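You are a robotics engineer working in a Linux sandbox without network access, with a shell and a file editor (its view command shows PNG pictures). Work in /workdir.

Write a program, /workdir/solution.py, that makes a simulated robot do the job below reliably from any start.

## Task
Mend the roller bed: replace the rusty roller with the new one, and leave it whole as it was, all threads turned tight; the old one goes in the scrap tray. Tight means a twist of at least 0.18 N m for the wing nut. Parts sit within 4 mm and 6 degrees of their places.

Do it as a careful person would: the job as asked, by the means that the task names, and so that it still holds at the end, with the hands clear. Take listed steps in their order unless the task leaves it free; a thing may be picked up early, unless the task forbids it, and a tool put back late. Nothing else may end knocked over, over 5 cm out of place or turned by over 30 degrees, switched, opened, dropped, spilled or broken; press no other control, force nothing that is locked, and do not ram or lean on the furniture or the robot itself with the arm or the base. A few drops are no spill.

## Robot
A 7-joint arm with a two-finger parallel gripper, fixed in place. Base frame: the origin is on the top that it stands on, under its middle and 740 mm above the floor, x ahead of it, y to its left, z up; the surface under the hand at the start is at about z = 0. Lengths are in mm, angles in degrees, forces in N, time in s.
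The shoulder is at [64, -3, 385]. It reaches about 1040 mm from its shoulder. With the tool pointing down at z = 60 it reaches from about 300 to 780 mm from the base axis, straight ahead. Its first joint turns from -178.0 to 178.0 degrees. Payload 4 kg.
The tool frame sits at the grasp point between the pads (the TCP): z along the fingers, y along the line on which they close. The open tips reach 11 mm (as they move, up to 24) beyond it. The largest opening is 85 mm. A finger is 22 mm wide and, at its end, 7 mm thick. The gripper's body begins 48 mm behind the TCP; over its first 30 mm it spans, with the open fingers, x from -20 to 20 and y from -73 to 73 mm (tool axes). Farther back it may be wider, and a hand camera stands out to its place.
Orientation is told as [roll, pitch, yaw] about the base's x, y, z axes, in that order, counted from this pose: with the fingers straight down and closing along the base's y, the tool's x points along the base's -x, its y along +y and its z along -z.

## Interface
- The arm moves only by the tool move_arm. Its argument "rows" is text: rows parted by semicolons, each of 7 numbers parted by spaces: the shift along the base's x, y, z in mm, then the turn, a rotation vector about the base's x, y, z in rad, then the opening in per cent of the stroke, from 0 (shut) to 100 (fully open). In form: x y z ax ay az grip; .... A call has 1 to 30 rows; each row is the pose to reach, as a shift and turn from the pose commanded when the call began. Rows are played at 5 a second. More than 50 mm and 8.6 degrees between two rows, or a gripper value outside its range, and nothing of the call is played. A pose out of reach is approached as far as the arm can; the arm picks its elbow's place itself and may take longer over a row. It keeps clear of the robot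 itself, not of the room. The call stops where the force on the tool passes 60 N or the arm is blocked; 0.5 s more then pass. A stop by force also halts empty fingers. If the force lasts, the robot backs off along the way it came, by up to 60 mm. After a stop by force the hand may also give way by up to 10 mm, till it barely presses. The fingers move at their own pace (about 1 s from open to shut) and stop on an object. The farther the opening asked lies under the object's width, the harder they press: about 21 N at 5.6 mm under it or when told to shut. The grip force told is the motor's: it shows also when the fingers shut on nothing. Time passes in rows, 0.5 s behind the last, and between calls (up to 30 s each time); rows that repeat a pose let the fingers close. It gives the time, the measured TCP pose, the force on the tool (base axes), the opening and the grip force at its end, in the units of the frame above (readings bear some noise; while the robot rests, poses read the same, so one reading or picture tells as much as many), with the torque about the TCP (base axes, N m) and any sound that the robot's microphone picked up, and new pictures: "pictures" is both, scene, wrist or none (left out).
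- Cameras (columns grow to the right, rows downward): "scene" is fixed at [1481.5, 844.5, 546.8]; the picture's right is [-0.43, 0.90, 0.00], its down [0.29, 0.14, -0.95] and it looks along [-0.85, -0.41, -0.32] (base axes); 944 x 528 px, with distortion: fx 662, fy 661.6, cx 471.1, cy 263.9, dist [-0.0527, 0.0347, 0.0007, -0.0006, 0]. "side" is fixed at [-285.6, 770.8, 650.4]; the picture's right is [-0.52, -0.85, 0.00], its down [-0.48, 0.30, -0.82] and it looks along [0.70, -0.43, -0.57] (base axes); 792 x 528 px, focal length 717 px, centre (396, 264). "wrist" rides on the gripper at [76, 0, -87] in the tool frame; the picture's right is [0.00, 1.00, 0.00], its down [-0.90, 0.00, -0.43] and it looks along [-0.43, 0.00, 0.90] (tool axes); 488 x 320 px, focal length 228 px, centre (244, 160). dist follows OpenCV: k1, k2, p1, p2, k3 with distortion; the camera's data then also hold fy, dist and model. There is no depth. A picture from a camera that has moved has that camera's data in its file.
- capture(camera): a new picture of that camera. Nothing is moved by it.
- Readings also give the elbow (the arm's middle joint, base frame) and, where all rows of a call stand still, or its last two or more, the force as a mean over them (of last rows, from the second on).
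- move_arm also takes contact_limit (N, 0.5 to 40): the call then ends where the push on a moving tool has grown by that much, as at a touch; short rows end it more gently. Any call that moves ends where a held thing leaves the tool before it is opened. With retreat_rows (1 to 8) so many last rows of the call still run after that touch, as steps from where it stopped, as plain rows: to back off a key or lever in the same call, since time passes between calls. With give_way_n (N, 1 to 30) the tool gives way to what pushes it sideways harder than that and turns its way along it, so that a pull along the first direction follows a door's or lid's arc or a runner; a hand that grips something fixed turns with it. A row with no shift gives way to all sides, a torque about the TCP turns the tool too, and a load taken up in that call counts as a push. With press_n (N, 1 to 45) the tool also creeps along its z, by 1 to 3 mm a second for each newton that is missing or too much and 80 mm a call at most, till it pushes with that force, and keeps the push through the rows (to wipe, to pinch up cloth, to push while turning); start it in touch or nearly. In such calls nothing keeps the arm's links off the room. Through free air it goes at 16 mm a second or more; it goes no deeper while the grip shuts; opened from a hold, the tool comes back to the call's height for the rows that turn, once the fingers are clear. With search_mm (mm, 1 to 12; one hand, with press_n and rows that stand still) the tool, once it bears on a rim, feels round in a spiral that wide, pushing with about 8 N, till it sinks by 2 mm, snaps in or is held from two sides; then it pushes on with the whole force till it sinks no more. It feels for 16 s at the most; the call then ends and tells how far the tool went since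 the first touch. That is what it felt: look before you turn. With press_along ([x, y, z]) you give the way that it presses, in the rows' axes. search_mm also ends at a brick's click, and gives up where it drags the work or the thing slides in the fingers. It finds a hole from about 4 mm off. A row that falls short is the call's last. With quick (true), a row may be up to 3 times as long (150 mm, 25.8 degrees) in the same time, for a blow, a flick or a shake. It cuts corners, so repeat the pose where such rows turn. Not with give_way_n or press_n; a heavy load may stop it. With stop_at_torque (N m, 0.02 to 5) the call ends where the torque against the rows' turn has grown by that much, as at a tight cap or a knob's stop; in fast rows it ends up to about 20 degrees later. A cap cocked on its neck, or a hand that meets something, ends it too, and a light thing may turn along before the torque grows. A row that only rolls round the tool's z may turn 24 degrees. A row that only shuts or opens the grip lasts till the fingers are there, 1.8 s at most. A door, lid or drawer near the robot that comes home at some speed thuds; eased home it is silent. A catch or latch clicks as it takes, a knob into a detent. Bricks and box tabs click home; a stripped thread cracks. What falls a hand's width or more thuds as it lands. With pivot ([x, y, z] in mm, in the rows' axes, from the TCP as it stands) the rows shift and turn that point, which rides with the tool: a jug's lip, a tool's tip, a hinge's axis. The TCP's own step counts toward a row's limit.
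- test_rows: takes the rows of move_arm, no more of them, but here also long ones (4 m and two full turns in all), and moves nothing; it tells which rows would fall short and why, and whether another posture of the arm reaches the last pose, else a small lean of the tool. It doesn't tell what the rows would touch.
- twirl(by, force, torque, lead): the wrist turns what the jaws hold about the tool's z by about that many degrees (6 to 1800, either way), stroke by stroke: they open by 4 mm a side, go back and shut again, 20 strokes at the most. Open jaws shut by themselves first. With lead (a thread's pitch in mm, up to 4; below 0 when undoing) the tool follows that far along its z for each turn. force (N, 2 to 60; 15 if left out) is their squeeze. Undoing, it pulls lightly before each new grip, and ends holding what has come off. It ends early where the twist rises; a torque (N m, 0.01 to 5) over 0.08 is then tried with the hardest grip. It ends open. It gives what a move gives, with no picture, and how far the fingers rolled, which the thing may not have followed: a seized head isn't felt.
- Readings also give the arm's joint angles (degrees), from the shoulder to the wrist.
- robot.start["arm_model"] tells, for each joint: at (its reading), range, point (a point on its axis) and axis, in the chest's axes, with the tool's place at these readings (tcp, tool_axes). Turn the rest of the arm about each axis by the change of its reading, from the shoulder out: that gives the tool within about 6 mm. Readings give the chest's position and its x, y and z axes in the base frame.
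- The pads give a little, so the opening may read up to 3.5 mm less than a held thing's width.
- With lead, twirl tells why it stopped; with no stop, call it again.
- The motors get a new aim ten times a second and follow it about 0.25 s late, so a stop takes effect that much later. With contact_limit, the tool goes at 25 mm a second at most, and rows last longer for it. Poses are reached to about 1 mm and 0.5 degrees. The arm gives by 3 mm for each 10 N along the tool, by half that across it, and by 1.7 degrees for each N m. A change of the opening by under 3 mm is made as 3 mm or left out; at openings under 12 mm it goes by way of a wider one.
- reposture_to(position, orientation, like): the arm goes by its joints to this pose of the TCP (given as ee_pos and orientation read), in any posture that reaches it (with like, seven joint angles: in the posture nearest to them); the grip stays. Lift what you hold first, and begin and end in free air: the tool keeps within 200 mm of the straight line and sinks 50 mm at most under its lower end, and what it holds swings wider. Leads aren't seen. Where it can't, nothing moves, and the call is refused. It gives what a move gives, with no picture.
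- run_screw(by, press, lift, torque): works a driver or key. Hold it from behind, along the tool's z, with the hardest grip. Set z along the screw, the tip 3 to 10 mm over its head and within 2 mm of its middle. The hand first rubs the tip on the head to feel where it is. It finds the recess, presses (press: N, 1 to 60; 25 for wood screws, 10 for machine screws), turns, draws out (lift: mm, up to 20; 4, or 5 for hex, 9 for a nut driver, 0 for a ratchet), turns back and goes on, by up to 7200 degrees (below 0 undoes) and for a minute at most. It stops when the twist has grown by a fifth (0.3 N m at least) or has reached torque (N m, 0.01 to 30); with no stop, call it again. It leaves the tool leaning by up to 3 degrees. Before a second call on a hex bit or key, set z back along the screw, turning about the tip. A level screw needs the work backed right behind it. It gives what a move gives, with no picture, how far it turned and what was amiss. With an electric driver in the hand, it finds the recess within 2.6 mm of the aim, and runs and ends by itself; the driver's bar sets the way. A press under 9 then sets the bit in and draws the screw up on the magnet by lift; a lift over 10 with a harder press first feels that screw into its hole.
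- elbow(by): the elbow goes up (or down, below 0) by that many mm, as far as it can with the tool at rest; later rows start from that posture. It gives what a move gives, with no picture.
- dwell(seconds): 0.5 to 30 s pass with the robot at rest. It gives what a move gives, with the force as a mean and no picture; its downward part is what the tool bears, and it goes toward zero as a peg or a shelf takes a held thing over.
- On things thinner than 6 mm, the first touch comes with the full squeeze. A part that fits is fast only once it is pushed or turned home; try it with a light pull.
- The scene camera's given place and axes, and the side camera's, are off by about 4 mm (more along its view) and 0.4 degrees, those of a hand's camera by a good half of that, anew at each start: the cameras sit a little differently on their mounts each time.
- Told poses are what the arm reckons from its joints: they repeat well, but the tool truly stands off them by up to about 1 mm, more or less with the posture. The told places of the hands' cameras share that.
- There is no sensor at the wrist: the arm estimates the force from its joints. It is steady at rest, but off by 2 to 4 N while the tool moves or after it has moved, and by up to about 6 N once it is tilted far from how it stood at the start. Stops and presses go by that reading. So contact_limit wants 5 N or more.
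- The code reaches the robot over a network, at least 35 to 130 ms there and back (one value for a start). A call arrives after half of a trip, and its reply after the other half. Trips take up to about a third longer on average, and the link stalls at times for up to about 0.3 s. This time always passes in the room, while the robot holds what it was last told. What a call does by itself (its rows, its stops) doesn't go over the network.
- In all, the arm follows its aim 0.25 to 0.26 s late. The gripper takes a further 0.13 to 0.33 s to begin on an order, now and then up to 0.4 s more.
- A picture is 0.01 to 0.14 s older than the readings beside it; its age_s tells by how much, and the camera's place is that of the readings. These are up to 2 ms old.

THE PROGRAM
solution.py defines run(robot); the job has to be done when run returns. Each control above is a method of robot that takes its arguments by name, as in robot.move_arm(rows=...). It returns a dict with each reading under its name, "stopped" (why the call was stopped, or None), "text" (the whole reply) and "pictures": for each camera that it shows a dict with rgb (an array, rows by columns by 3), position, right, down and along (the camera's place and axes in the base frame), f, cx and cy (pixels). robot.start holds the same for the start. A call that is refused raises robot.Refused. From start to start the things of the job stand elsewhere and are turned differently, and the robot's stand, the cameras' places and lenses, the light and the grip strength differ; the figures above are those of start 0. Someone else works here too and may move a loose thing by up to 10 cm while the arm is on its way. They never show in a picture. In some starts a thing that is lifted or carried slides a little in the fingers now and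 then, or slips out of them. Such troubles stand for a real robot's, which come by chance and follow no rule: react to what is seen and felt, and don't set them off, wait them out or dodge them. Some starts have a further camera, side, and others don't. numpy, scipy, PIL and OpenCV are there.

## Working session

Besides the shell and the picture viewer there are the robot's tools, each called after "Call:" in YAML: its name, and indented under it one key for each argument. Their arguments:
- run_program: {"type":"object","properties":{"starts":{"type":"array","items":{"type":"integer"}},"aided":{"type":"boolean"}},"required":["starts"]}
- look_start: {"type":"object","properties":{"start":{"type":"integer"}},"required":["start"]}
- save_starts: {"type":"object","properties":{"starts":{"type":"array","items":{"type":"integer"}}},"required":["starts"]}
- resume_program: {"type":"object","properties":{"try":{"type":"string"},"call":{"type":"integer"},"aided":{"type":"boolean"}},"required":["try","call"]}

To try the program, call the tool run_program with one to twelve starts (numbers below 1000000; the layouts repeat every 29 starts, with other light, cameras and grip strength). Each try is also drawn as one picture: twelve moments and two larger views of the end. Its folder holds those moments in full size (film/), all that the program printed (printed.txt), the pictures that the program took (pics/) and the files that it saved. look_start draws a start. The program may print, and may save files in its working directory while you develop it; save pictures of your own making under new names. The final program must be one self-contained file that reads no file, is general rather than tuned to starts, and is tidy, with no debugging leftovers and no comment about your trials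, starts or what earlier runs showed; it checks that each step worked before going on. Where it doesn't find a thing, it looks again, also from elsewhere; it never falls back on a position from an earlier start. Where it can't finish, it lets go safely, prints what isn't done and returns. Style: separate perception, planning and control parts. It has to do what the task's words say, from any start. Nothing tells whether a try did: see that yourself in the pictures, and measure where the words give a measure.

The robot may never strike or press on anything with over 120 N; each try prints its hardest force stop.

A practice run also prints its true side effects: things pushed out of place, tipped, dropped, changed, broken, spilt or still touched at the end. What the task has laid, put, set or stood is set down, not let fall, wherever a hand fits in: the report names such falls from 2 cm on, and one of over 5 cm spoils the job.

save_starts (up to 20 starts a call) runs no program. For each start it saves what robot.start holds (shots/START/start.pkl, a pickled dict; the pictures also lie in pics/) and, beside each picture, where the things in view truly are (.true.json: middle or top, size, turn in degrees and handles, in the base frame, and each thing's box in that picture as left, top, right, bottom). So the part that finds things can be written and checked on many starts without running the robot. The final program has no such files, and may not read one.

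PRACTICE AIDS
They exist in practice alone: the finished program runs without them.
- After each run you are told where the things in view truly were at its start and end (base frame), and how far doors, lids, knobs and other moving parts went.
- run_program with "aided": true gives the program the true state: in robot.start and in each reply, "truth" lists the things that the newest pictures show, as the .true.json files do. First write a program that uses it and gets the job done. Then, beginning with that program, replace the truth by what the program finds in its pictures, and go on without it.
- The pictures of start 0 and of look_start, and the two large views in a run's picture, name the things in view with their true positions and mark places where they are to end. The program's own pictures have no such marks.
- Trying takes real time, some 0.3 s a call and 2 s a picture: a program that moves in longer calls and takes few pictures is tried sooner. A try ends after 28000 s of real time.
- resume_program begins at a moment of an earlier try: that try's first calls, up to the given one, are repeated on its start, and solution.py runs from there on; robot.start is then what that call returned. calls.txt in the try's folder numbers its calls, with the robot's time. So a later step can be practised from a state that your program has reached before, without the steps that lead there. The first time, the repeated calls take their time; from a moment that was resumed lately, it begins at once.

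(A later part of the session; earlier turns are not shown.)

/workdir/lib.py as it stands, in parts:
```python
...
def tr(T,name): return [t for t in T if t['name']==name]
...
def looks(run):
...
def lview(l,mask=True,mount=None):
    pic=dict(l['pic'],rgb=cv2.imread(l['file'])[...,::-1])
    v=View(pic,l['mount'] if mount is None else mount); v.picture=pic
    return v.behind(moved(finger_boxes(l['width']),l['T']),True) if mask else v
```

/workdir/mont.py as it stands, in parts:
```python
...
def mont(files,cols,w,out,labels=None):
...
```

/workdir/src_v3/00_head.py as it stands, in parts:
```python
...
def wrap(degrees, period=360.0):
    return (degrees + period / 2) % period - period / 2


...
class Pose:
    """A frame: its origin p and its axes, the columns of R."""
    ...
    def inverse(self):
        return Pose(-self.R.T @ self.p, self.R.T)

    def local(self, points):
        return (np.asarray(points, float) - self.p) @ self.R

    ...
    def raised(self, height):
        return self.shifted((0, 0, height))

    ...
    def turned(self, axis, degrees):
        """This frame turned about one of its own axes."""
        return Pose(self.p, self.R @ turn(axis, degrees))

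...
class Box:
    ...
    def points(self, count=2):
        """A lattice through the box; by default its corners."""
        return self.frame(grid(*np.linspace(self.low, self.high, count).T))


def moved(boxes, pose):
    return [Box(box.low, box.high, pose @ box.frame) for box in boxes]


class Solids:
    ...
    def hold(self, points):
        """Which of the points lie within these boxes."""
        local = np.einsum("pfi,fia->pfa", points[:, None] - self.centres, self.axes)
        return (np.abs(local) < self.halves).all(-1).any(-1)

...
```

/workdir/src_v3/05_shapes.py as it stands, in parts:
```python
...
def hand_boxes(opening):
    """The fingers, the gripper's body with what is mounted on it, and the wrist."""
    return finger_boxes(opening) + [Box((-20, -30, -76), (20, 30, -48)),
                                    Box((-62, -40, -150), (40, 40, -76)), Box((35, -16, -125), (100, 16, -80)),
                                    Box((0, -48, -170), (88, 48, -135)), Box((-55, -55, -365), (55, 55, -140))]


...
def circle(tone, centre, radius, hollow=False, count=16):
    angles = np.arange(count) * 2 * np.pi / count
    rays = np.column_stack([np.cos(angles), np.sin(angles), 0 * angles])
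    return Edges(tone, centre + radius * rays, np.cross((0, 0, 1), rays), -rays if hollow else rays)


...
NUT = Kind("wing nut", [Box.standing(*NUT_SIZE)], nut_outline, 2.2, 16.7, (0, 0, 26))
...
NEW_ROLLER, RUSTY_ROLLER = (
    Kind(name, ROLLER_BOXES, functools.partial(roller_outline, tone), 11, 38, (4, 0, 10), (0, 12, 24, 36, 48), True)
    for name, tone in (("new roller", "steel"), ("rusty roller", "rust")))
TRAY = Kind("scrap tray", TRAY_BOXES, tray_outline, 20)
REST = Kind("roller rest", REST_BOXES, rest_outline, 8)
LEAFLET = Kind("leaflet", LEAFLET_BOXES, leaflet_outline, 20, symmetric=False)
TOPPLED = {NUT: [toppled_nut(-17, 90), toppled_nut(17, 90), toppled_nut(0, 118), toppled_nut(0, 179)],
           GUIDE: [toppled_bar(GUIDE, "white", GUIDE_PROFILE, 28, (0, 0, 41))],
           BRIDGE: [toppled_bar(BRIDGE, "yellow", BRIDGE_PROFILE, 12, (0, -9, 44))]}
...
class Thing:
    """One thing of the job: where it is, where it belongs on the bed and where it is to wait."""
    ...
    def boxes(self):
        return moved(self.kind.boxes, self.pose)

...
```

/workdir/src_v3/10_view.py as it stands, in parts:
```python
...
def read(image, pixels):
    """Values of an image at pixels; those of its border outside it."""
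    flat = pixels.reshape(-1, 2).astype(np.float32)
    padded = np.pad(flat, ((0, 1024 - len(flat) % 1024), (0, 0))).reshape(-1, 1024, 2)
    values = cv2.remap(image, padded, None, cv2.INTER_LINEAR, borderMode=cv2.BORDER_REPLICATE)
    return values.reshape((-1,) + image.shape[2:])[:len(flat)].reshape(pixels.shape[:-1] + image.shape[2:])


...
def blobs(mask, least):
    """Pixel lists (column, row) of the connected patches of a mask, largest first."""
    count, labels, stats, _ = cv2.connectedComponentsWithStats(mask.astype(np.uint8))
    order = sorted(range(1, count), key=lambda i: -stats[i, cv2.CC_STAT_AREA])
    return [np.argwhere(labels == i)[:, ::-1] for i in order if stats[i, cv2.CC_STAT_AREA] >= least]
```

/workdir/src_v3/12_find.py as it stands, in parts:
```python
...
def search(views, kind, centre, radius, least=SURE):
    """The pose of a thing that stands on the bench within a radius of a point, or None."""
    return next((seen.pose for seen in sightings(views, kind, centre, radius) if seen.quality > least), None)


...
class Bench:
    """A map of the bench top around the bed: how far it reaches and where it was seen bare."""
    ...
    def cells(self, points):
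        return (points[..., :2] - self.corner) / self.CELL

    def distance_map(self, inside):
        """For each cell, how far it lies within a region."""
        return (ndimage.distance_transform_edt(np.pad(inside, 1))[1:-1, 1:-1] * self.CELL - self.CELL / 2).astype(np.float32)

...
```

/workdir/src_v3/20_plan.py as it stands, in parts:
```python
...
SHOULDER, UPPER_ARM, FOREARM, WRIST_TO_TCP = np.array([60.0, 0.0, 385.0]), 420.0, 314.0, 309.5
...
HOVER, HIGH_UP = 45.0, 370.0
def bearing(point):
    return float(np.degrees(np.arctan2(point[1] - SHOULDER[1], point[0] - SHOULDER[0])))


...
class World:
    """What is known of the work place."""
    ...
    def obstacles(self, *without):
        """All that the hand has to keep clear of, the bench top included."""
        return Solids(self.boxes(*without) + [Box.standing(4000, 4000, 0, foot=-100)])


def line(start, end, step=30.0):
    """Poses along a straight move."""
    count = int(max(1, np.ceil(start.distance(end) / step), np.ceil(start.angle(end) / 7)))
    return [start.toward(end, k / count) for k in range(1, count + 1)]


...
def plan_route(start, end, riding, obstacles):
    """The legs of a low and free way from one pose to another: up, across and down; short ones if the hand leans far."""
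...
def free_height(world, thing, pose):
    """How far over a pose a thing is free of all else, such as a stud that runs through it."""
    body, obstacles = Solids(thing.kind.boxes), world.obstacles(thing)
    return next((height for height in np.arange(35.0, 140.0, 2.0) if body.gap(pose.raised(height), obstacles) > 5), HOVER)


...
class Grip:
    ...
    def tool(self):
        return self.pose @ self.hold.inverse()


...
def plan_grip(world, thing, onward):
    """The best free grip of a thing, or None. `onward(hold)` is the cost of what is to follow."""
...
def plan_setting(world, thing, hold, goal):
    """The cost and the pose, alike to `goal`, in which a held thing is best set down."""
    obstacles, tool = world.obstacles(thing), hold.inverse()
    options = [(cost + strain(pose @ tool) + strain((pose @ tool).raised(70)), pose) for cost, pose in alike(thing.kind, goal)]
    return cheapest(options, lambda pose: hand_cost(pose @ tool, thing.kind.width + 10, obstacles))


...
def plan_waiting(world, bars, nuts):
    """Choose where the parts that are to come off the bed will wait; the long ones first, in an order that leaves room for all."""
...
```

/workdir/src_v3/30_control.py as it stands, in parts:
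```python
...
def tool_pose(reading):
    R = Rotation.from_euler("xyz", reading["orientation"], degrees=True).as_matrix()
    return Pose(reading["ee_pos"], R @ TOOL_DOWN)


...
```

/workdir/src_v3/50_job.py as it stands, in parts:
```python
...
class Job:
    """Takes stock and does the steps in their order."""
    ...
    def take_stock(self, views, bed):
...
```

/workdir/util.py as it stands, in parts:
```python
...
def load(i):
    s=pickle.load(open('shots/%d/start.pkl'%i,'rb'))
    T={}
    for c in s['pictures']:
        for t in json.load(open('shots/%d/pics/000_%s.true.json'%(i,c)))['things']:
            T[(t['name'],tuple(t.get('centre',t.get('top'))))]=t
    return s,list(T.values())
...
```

```bash
cd /workdir && for d in runs/0{17,21,25,26,28,33,38,39,40,42,44}_*; do [ -f $d/log.txt ] && grep -q "held thing left\|Lost" $d/log.txt && python3 - $d <<'E'
import sys,re,numpy as np
np.set_printoptions(precision=0,suppress=True,linewidth=200)
d=sys.argv[1]; L=open(d+'/log.txt').read().split('\n')
f=lambda s:np.array([float(v) for v in s.split()])
m=re.search(r'= \[([^\]]*)\]\[([^\]]*)\] mount',open(d+'/log.txt').read())
if not m: sys.exit()
p,yaw=f(m.group(1)),f(m.group(2))[2]
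t=re.search(r'scrap tray \[([^\]]*)\]',open(d+'/log.txt').read())
def loc(q,yaw): 
    c,s=np.cos(np.radians(yaw)),np.sin(np.radians(yaw)); r=q-p; return np.array([c*r[0]+s*r[1],-s*r[0]+c*r[1],q[2]])
if t and loc(f(t.group(1)),yaw)[0]<0: yaw+=180
pr=open(d+'/printed.txt').read()
try: A=open(d+'/all.txt').read().split('\n')
except: sys.exit()
for name,n in re.findall(r'DROP ([a-z ]*) #(\d+)',pr):
    at=loc(f(re.search(r'\[([^\]]*)\]',A[int(n)]).group(1)),yaw)
    out=None
    for i,l in enumerate(L):
        m=re.search(r'> locate .* #(\d+)',l)
        if m and 0<=int(m.group(1))-int(n)<14:
            for k in L[i+1:i+12]:
                m2=re.search(r'= (TOPPLED)? \[([^\]]*)\]\[([^\]]*)\]',k)
                if m2: out=(loc(f(m2.group(2)),yaw),m2.group(1),f(m2.group(3))[:2]); break
                if '! Trouble' in k: out='NOT FOUND'; break
            break
    print(d[5:],name[:10],'at',at,'->',out if not isinstance(out,tuple) else '%s d%.0f %s %s'%(out[0],np.hypot(*(out[0]-at)[:2]),out[1] or '',out[2]))
E
done
```

```text
025_start1 wing nut i at [103.  32. 165.] -> [ 57. 275.   0.] d247 TOPPLED [0. 0.]
025_start3 wing nut i at [-196.  262.  164.] -> [-157.  246.    0.] d42  [0. 0.]
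025_start3 side guide at [ -5. 180. 163.] -> [ -2. 170.  -0.] d10  [0. 0.]
025_start3 bridge is  at [-218.  249.  178.] -> [-211.  235.   -0.] d16  [0. 0.]
025_start4 wing nut i at [ -68. -148.   40.] -> [ -68. -147.   -0.] d1  [0. 0.]
025_start4 new roller at [-232.   17.  176.] -> [-164.   23.   19.] d67  [0. 0.]
025_start4 new roller at [-167.   19.   95.] -> [-178.   24.   18.] d11  [-0. -0.]
025_start6 wing nut i at [  50. -159.   57.] -> [  51. -159.    0.] d1  [0. 0.]
025_start6 wing nut i at [ -0.  95. 165.] -> None
025_start6 side guide at [ 52. 249. 161.] -> [ 52. 248.  -0.] d0  [0. 0.]
025_start7 wing nut i at [  45. -164.  165.] -> [  35. -151.   -0.] d16  [0. 0.]
025_start7 wing nut i at [ 68. 142. 115.] -> [ 67. 143.   0.] d2  [0. 0.]
025_start7 wing nut i at [ 66. 143.  60.] -> [ 66. 144.   0.] d0  [0. 0.]
025_start7 side guide at [197.  11.  52.] -> [186.  12.   0.] d11  [0. 0.]
025_start7 side guide at [146. -18. 166.] -> [211. -14.   1.] d65  [0. 0.]
025_start9 side guide at [143. -36. 165.] -> [205. -19.  -0.] d65  [0. 0.]
025_start9 wing nut i at [ 67. 156. 166.] -> [ 68. 156.   0.] d1  [0. 0.]
026_start0 wing nut i at [-163.  197.  165.] -> [-165.  197.    0.] d1  [0. 0.]
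026_start7 new roller at [-233.   15.   70.] -> [-232.   21.   25.] d6  [ 0. -0.]
026_start8 wing nut i at [-29. 117. 165.] -> [-48. 132.   0.] d25  [0. 0.]
028_start8 bridge is  at [358. -72.  66.] -> [346. -64.   0.] d15  [0. 0.]
033_start32 wing nut i at [-210.  268.  165.] -> [-245.  279.    0.] d36  [0. 0.]
038_start41 new roller at [-64.  96. 164.] -> [-133.  166.   18.] d99  [0. 0.]
038_start41 side guide at [-118. -146.  166.] -> [-156. -163.    0.] d41  [0. 0.]
038_start41 side guide at [  1.  95. 167.] -> [ 15. 205.  -0.] d111  [0. 0.]
038_start41 bridge is  at [-152.  132.  168.] -> [-179.  123.    0.] d28  [0. 0.]
038_start42 new roller at [-228.   48.  171.] -> [-236.   21.   25.] d29  [ 0. -0.]
038_start42 side guide at [ 17. -91. 164.] -> NOT FOUND
038_start43 new roller at [-231.   48.  170.] -> [-232.   20.   24.] d28  [0. 0.]
038_start43 side guide at [ -0.  95. 167.] -> [ 0. 95. 54.] d0  [0. 0.]
038_start43 wing nut i at [  69. -146.  139.] -> [  69. -146.    0.] d1  [0. 0.]
038_start43 wing nut i at [  1.  95. 166.] -> None
038_start44 new roller at [-93. 193. 174.] -> [-97. 196.  18.] d5  [0. 0.]
038_start44 side guide at [  0.  96. 151.] -> [-0. 95. 54.] d1  [0. 0.]
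038_start44 bridge is  at [-420.  204.  109.] -> [-419.  194.    1.] d9  [0. 0.]
038_start44 wing nut i at [ -46. -159.  165.] -> [ -47. -159.   -0.] d1  [0. 0.]
038_start44 wing nut i at [ 46. 249. 139.] -> [ 56. 242.  -0.] d12  [0. 0.]
038_start45 new roller at [-44. -10. 177.] -> [-177.   -5.   19.] d133  [-0. -1.]
038_start45 side guide at [ 303. -150.  166.] -> [ 346. -141.   -0.] d44  [0. 0.]
038_start45 bridge is  at [375. -33. 167.] -> [399.  -5.   1.] d36  [0. 0.]
038_start45 wing nut i at [  22. -135.  165.] -> [  26. -141.   -0.] d8  [0. 0.]
038_start46 new roller at [-233.   18.  177.] -> [-234.   20.   25.] d2  [-0. -0.]
038_start46 side guide at [ -71. -128.  168.] -> NOT FOUND
040_start58 side guide at [  0. 184. 163.] -> [  0. 169.  -1.] d15  [0. 0.]
040_start58 wing nut i at [ 49. 128. 165.] -> [ 65. 141.   0.] d21  [0. 0.]
044_start103 side guide at [ 71. 118. 163.] -> [ 51. 196.   8.] d81  [57. -0.]
```

```bash
cd /workdir && python3 - <<'E'
from lib import *
np.set_printoptions(precision=0,suppress=True,linewidth=200)
for f in sorted(glob.glob('runs/018*/data.pkl')):
    for x in pickle.load(open(f,'rb')):
        if x['kind'] not in ('wing nut','side guide'): continue
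        bed=Pose(*x['bed']); t=[o for o in x['things'] if o[0]=='scrap tray'][0]
        if bed.local(t[1])[0]<0: bed=bed.turned('z',180)
        a=bed.local(x['last'][0]); T=x['true']
        print(f[9:16],x['kind'],a[:2],'z%.0f'%x['z'],'->',T and (bed.local(T['centre']),'d%.0f'%np.hypot(*(bed.local(T['centre'])-a)[:2]),T['tilt']))
E
```

```text
start10 wing nut [  45. -164.] z165 -> (array([  43., -166.,   11.]), 'd3', 0)
start10 side guide [  0. -95.] z163 -> (array([  1., -94.,  68.]), 'd1', 0)
start10 side guide [172. -48.] z163 -> (array([202., -10.,  52.]), 'd48', 15)
start11 wing nut [ -68. -153.] z80 -> (array([ -69., -153.,   11.]), 'd1', 0)
start11 wing nut [ 69. 157.] z165 -> (array([ 87., 136.,   8.]), 'd27', 90)
start11 side guide [154. -19.] z163 -> (array([251., -52.,  31.]), 'd102', 87)
start12 wing nut [-0. 95.] z164 -> (array([  0.,  95., 131.]), 'd0', 0)
start13 wing nut [109. 148.] z165 -> (array([122., 175.,   8.]), 'd30', 90)
start13 side guide [ 1. 95.] z164 -> (array([-1., 95., 68.]), 'd2', 0)
start13 side guide [-164. -170.] z163 -> (array([-124., -162.,   14.]), 'd40', 0)
start14 wing nut [ -72. -160.] z45 -> (array([ -74., -157.,   11.]), 'd3', 0)
start14 wing nut [ 68. 142.] z146 -> (array([ 68., 141.,  11.]), 'd1', 0)
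start15 wing nut [ 51. 249.] z38 -> (array([ 52., 248.,  11.]), 'd1', 0)
start15 side guide [ 198. -115.] z163 -> (array([ 353., -310., -726.]), 'd249', 0)
start15 side guide [-0. 96.] z163 -> (array([-1., 94., 68.]), 'd2', 0)
start16 wing nut [ -45. -164.] z165 -> (array([ -17., -135.,    8.]), 'd40', 90)
start16 wing nut [-68. 141.] z58 -> (array([-68., 141.,  11.]), 'd0', 0)
start17 wing nut [212. 236.] z128 -> (array([183., 239.,  11.]), 'd29', 0)
start17 side guide [-148. -155.] z163 -> (array([-108., -185.,   12.]), 'd50', 90)
start5/ wing nut [  45. -165.] z165 -> (array([  30., -136.,   11.]), 'd32', 0)
start5/ wing nut [-216.  163.] z163 -> (array([-215.,  163.,   11.]), 'd1', 0)
```

```bash
cd /workdir && cat > t38.py <<'E'
from lib import *
import sys
np.set_printoptions(precision=0,suppress=True,linewidth=200)
for d in sorted(glob.glob('shots/*'),key=lambda d:int(d.split('/')[1])):
    i=int(d.split('/')[1])
    if i<int(sys.argv[1]): continue
    s=pickle.load(open(d+'/start.pkl','rb')); T=tool_pose(s); j=np.array(s['joint angles'])
    b=tr(util.load(i)[1],'gauge bridge')
    b=bearing(b[0]['centre']) if b else np.nan
    odd=abs(j[2])>15 or abs(bearing(T.p))>85 or T.tilt<178 or abs(wrap(b-bearing(T.p)))>45
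    if odd: print(i,T.p,'bear %.0f r %.0f tilt %.0f bed %.0f'%(bearing(T.p),np.hypot(*(T.p-SHOULDER)[:2]),T.tilt,b),j)
E
python3 t38.py 0; cat util.py | head -30
```

```text
1 [502. 184. 386.] bear 23 r 478 tilt 180 bed 58 [ -1.  29. -39.  78.  18.  79. 142.]
3 [455.  63. 417.] bear 9 r 400 tilt 180 bed 46 [-26.  18. -47.  89.  14.  79. 157.]
7 [438. 321. 385.] bear 40 r 496 tilt 180 bed -5 [ 36.  27.  -7.  75.   3.  78. 137.]
10 [512. 183. 317.] bear 22 r 488 tilt 180 bed -11 [ -3.  35. -41.  84.  23.  70. 138.]
12 [ 482. -254.  343.] bear -31 r 492 tilt 180 bed 8 [ -15.   29.   25.   82.  -12.   72. -138.]
13 [ -15. -376.  414.] bear -101 r 383 tilt 180 bed -60 [-99.  11.   4.  93.  -1.  76. -78.]
16 [520. 157. 405.] bear 19 r 486 tilt 180 bed -5 [ -6.  31. -43.  74.  20.  83. 145.]
17 [-82. 436. 403.] bear 108 r 459 tilt 180 bed 62 [ 95.  22. -19.  80.   7.  78.  66.]
18 [ 398. -231.  419.] bear -34 r 409 tilt 180 bed -13 [ -14.   14.   26.   89.   -6.   78. -139.]
19 [-195.  417.  380.] bear 121 r 489 tilt 180 bed 77 [ 97.  32. -42.  77.  21.  79.  42.]
21 [395. 234. 419.] bear 35 r 409 tilt 180 bed -5 [ 16.  16. -24.  87.   6.  78. 139.]
22 [543. -36. 319.] bear -4 r 484 tilt 180 bed -5 [  24.   33.   46.   87.  -25.   70. -154.]
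24 [ 491. -233.  319.] bear -28 r 490 tilt 180 bed 2 [ -11.   30.   28.   86.  -14.   68. -139.]
25 [472. 268. 335.] bear 33 r 492 tilt 180 bed 37 [ 19.  30. -23.  82.  12.  70. 137.]
26 [453.  87. 369.] bear 13 r 402 tilt 180 bed 40 [-27.  24. -56.  95.  20.  72. 147.]
28 [ 40. 458. 410.] bear 92 r 459 tilt 180 bed 44 [97. 21.  8. 80. -3. 79. 90.]
29 [544.  -9. 325.] bear -1 r 484 tilt 180 bed 44 [-34.  40. -59.  84.  35.  75. 152.]
30 [441. 118. 331.] bear 17 r 399 tilt 180 bed 58 [-21.  26. -53. 100.  22.  66. 141.]
31 [472. 270. 356.] bear 33 r 493 tilt 180 bed -13 [ 25.  28. -14.  80.   6.  73. 142.]
33 [479. 257. 339.] bear 32 r 492 tilt 180 bed 44 [ 17.  30. -24.  82.  12.  71. 138.]
36 [ 428. -335.  402.] bear -42 r 497 tilt 180 bed -5 [ -33.   26.   16.   73.   -7.   81. -132.]
39 [456. 121. 363.] bear 17 r 414 tilt 180 bed -11 [-18.  24. -51.  94.  20.  71. 144.]
62 [422. 254. 385.] bear 35 r 442 tilt 180 bed 44 [ 19.  21. -22.  86.   8.  74. 138.]
65 [539. -73. 368.] bear -9 r 484 tilt 180 bed -5 [  21.   31.   50.   82.  -24.   78. -150.]
67 [429. 335. 378.] bear 42 r 498 tilt 180 bed -9 [ 40.  27.  -4.  76.   2.  77. 136.]
68 [ 430. -332.  401.] bear -42 r 497 tilt 180 bed -11 [ -32.   26.   16.   73.   -7.   81. -132.]
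70 [ 397. -232.  419.] bear -35 r 409 tilt 180 bed 8 [ -14.   14.   26.   89.   -6.   78. -138.]
71 [ 429. -333.  351.] bear -42 r 497 tilt 180 bed -60 [ -30.   28.   19.   80.   -9.   73. -130.]
73 [ 96. 422. 361.] bear 85 r 424 tilt 180 bed 60 [82. 18. -3. 93.  1. 69. 94.]
74 [502.  23. 353.] bear 3 r 442 tilt 180 bed -5 [-40.  50. -89.  89.  50.  90. 132.]
76 [ 244. -365.  359.] bear -63 r 409 tilt 180 bed -13 [ -60.   16.    4.   96.   -1.   68. -115.]
77 [-105.  433.  332.] bear 111 r 463 tilt 180 bed 77 [ 94.  27. -24.  88.  12.  67.  59.]
79 [ 335. -386.  359.] bear -55 r 474 tilt 180 bed -5 [ -51.   24.    5.   84.   -2.   72. -123.]
import json,pickle,numpy as np,cv2
def load(i):
    s=pickle.load(open('shots/%d/start.pkl'%i,'rb'))
    T={}
    for c in s['pictures']:
        for t in json.load(open('shots/%d/pics/000_%s.true.json'%(i,c)))['things']:
            T[(t['name'],tuple(t.get('centre',t.get('top'))))]=t
    return s,list(T.values())
def proj(p,P):
    P=np.asarray(P,float); d=P-np.asarray(p['position'])
    x=d@np.asarray(p['right']);y=d@np.asarray(p['down']);z=d@np.asarray(p['along'])
    z=np.where(z>1,z,np.nan)
    x=x/z;y=y/z
    if 'dist' in p:
        k1,k2,p1,p2,k3=p['dist'][:5]; r2=x*x+y*y
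        g=1+k1*r2+k2*r2*r2+k3*r2**3
        x,y=x*g+2*p1*x*y+p2*(r2+2*x*x),y*g+p1*(r2+2*y*y)+2*p2*x*y
    return np.stack([p['cx']+p['f']*x,p['cy']+p.get('fy',p['f'])*y],-1)
def ortho(p,c,yaw,z,xr,yr,res):
    a=np.radians(yaw);u=np.array([np.cos(a),np.sin(a),0]);v=np.array([-np.sin(a),np.cos(a),0])
    X,Y=np.meshgrid(np.arange(xr[0],xr[1],res),np.arange(yr[1],yr[0],-res))
    P=np.array([c[0],c[1],z])+X[...,None]*u+Y[...,None]*v
    q=np.nan_to_num(proj(p,P),nan=-10).astype(np.float32)
    return cv2.remap(p['rgb'],q[...,0],q[...,1],cv2.INTER_LINEAR)
```

```bash
cd /workdir; cat t20.py t36.py ed.py; ls -d runs/0{33,39,40,42}_* | tr '\n' ' '
```

```text
import sys
from lib import *
run=sys.argv[1]
L=looks(run); ns=sorted(L)
class FakeArm: pass
job=Job.__new__(Job); job.world=World(); job.overview=lambda *a:None
vs=[lview(L[n]) for n in ns[1:6]]
bed=find_bed(vs[1]); bed,m=calibrate(vs,bed)
job.take_stock(vs,bed); w=job.world; w.bench=Bench(vs,bed)
t0=time.time()
try: plan_waiting(w,job.guides+[job.bridge],job.nuts)
except Trouble as e: print(e)
print(time.time()-t0)
b=w.bench; im=np.zeros(b.top.shape+(3,),np.uint8); im[b.top>0]=(60,60,60); im[b.bare]=(0,110,0)
im=cv2.resize(im,None,fx=3,fy=3,interpolation=cv2.INTER_NEAREST)
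def dr(boxes,c):
    for x in boxes: cv2.polylines(im,[cv2.convexHull(np.round(b.cells(x.points())*3).astype(np.int32))],True,c,1)
dr(w.boxes(),(255,255,255))
for t in w.things:
    if t.parking: dr(moved(t.kind.boxes,t.parking),(0,255,255))
c=b.cells(SHOULDER)*3
for r in (262,720): cv2.circle(im,(int(c[0]),int(c[1])),int(r*3/4),(255,0,0))
cv2.imwrite('v/a.png',im[::-1])
import sys
from lib import *
import lib
runs=sorted(os.path.basename(d) for p in sys.argv[2:] for d in glob.glob('runs/%s_start*'%p))
seenstarts=set(); R=[]
for r in runs:
    s=int(r.split('start')[1])
    if s not in seenstarts: seenstarts.add(s); R.append(r)
for run in R[int(sys.argv[1])::2]:
    L=looks(run); ns=sorted(L)
    if len(ns)<6: continue
    job=Job.__new__(Job); job.world=World(); job.overview=lambda *a:None
    T=[t for n in ns[:8] for t in (L[n]['truth'] or [])]
    high=[n for n in ns[1:4]]
    vs=[lview(L[n],mount=np.zeros(6)) for n in high]
    bed=find_bed(vs[1]); bed,m=calibrate(vs,bed)
    out=[]
    def fab(views,kind,needed):
        known=job.world.boxes()
        S=sightings([v.behind(known) for v in views],kind,bed.p,560 if kind is TRAY else 460)
        name={'scrap tray':'bed scrap'}.get(kind.name,kind.name); t=tr(T,name)
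        c=np.array(t[0].get('centre') or t[0]['top'])[:2] if t else bed((-232,20,0))[:2] if kind is REST else None
        if kind is REST and min(np.linalg.norm(s.pose.p[:2]-c) for s in S)>40: c=bed((232,-20,0))[:2]
        ctr=lambda s:(s.pose((0,96.5,0)) if kind is LEAFLET else s.pose.p)[:2]
        good=[s for s in S if c is not None and np.linalg.norm(ctr(s)-c)<(12 if kind is not LEAFLET else 30)]
        bad=[s for s in S if not any(s is g for g in good)]
        out.append('%s %.2f/%.2f'%(kind.name[:4],max([s.quality for s in good]+[0]),max([s.quality for s in bad]+[0])))
        return Thing(kind,good[0].pose) if good else (Thing(kind,S[0].pose) if needed else None)
    job.find_around_bed=fab
    job.take_stock(vs,bed)
    print(run[4:],*out,flush=True)
def sub(f,a,b):
    f='/workdir/src/'+f if not f.endswith('dev.py') else f
    s=open(f).read(); assert s.count(a)==1,(f,a,s.count(a)); open(f,'w').write(s.replace(a,b))
def between(f,start,end,new):
    f='/workdir/src/'+f if not f.endswith('dev.py') else f
    s=open(f).read(); a=s.index(start); b=s.index(end,a+1) if end else len(s); open(f,'w').write(s[:a]+new+s[b:])
runs/033_start26 runs/033_start27 runs/033_start28 runs/033_start31 runs/033_start32 runs/033_start33 runs/039_start33 runs/039_start47 runs/040_start48 runs/040_start49 runs/040_start50 runs/040_start51 runs/040_start52 runs/040_start53 runs/040_start54 runs/040_start55 runs/040_start56 runs/040_start57 runs/040_start58 runs/040_start59 runs/042_start49 runs/042_start54 runs/042_start56 runs/042_start60 runs/042_start61 runs/042_start62 runs/042_start63 runs/042_start64 
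```

```bash
cd /workdir && cat > worlds.py <<'E'
from lib import *
import re,sys
np.set_printoptions(precision=0,suppress=True,linewidth=200)
KINDS={k.name:k for k in (LEAFLET,TRAY,NEW_ROLLER,REST)}
def build():
    W=pickle.load(open('v/worlds.pkl','rb')) if os.path.exists('v/worlds.pkl') else {}
    for d in sorted(glob.glob('runs/0[2-9]*_start*/looks.pkl'))[::-1]:
        run=d.split('/')[1]; s=int(run.split('start')[1])
        if s in W or run<'025': continue
        log=open('runs/%s/log.txt'%run).read(); m=re.search(r'> remove wing nut #(\d+)',log)
        if not m or 'mount' not in log: continue
        f=lambda t:np.array([float(v) for v in t.split()])
        P=lambda m:Pose(f(m[0]),Rotation.from_euler('xyz',f(m[1]),degrees=True).as_matrix())
        L=looks(run); ns=[n for n in sorted(L) if n<=int(m.group(1))]
        bed=P(re.search(r'= \[([^\]]*)\]\[([^\]]*)\] mount',log).groups())
        vs=[lview(L[n],mount=L[ns[-1]]['mount']) for n in ns[1:6]]
        th={}
        for k in list(KINDS)+['rusty roller']:
            m=re.search(r'    %s \[([^\]]*)\]\[([^\]]*)\] ->'%k,log)
            if m: p=P(m.groups()); th[k]=(p.p,p.R)
        W[s]=dict(bed=(bed.p,bed.R),things=th,bare=Bench(vs,bed).bare,run=run)
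    pickle.dump(W,open('v/worlds.pkl','wb'))
def job_of(w):
    job=Job.__new__(Job); job.world=World(); bed=Pose(*w['bed'])
    import lib
    lib.find_rusty_slot=lambda v,b:32.0*np.sign(b.local(w['things']['rusty roller'][0])[0])
    job.find_around_bed=lambda v,k,needed:Thing(k,Pose(*w['things'][k.name])) if k.name in w['things'] else None
    job.take_stock(None,bed)
    b=Bench.__new__(Bench); b.corner=bed.p[:2]-b.REACH; b.bare=w['bare']; b.top=np.zeros(b.bare.shape,np.uint8)
    cv2.fillConvexPoly(b.top,cv2.convexHull(np.concatenate(blobs(b.bare,300)).astype(np.int32)),1)
    b.edge=b.distance_map(b.top); job.world.bench=b
    job.frame=bed if bed.local(job.tray.pose.p)[0]>0 else bed.turned('z',180)
    return job
def all_worlds(): return sorted(pickle.load(open('v/worlds.pkl','rb')).items())
def plot(job,extra=[],paths=[]):
    w=job.world; X,Y=np.meshgrid(np.arange(-560,560,2),np.arange(500,-260,-2)); P=job.frame(np.stack([X,Y,0*X],-1))
    im=np.full((380,560,3),255,np.uint8); c=w.bench.cells(P)
    im[read(w.bench.top,c)>0]=(225,225,225); im[read(w.bench.bare.astype(np.uint8),c)>0]=(200,235,200)
    f=lambda P:((job.frame.local(P)[:,:2]*(1,-1)+(560,500))/2).astype(np.int32)
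    cv2.line(im,(0,350),(560,350),(0,0,0))
    for b in w.boxes(): cv2.polylines(im,[cv2.convexHull(f(b.points()))],True,(90,90,90))
    for b in extra: cv2.polylines(im,[cv2.convexHull(f(b.points()))],True,(0,0,255),2)
    for p in paths: cv2.polylines(im,[f(np.array(p))],False,(255,0,0),1)
    for r in (262,720): cv2.circle(im,tuple(f(SHOULDER[None])[0].tolist()),r//2,(255,180,120))
    return im
if __name__=='__main__': build(); print([(s,s%29) for s,_ in all_worlds()])
E
python3 worlds.py
cat > t37.py <<'E'
from worlds import *
ims=[];names=[]
for s,w in all_worlds()[int(sys.argv[1])::2]:
    job=job_of(w); w=job.world; t0=time.time()
    try: plan_waiting(w,job.guides+[job.bridge],job.nuts)
    except Trouble: print(s,'NO ROOM'); continue
    t=time.time()-t0; out=''; paths=[]
    order=sorted(job.nuts,key=lambda n:job.frame.local(n.seat.p)[1])+[job.bridge]+job.guides
    for th in order:
        q=job.frame.inverse()@th.parking; e=min(b.points()[:,1].min() for b in moved(th.kind.boxes,q))+200
        out+='|%4.0f %4.0f %3.0f%s'%(q.p[0],q.p[1],wrap(q.yaw,180),' e%.0f'%e if e<70 else '')
        g=plan_grip(w,th,lambda h:plan_setting(w,th,h,th.parking)[0]); pose=plan_setting(w,th,g.hold,th.parking)[1]
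        if pose is None: out+=' NOSET'
        else:
            a=g.tool.raised(27 if th.kind is NUT else free_height(w,th,th.pose))
            try:
                legs=route(w,th,a,(pose@g.hold.inverse()).raised(HOVER),g.hold) if 'route' in globals() else plan_route(a,(pose@g.hold.inverse()).raised(HOVER),hand_boxes(th.kind.width)+moved(th.kind.boxes,g.hold),w.obstacles(th))
                paths.append([a.p]+[p.p for l in legs for p in l]); z=max(p[2] for p in paths[-1]); out+=' Z%.0f'%z if z>185 else ''
            except Blocked: out+=' BLOCKED'
        th.pose=th.parking
    if len(sys.argv)>2: print('%3d'%s,out,round(t,1))
    ims.append(plot(job,[b for th in order for b in th.boxes],paths)); names.append(s)
mont.mont(ims,6,330,'v/a%s.png'%sys.argv[1],names)
E
(python3 t37.py 0 & python3 t37.py 1; wait)
```

```text
[(0, 0), (1, 1), (3, 3), (4, 4), (6, 6), (7, 7), (8, 8), (9, 9), (10, 10), (11, 11), (12, 12), (13, 13), (14, 14), (15, 15), (16, 16), (17, 17), (18, 18), (19, 19), (20, 20), (21, 21), (22, 22), (23, 23), (24, 24), (25, 25), (26, 26), (27, 27), (28, 28), (31, 2), (32, 3), (33, 4), (34, 5), (35, 6), (36, 7), (37, 8), (38, 9), (39, 10), (40, 11), (41, 12), (42, 13), (43, 14), (44, 15), (45, 16), (46, 17), (47, 18), (48, 19), (49, 20), (50, 21), (51, 22), (52, 23), (53, 24), (54, 25), (55, 26), (56, 27), (57, 28), (58, 0), (59, 1), (60, 2), (61, 3), (62, 4), (63, 5), (64, 6), (103, 16)]
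```

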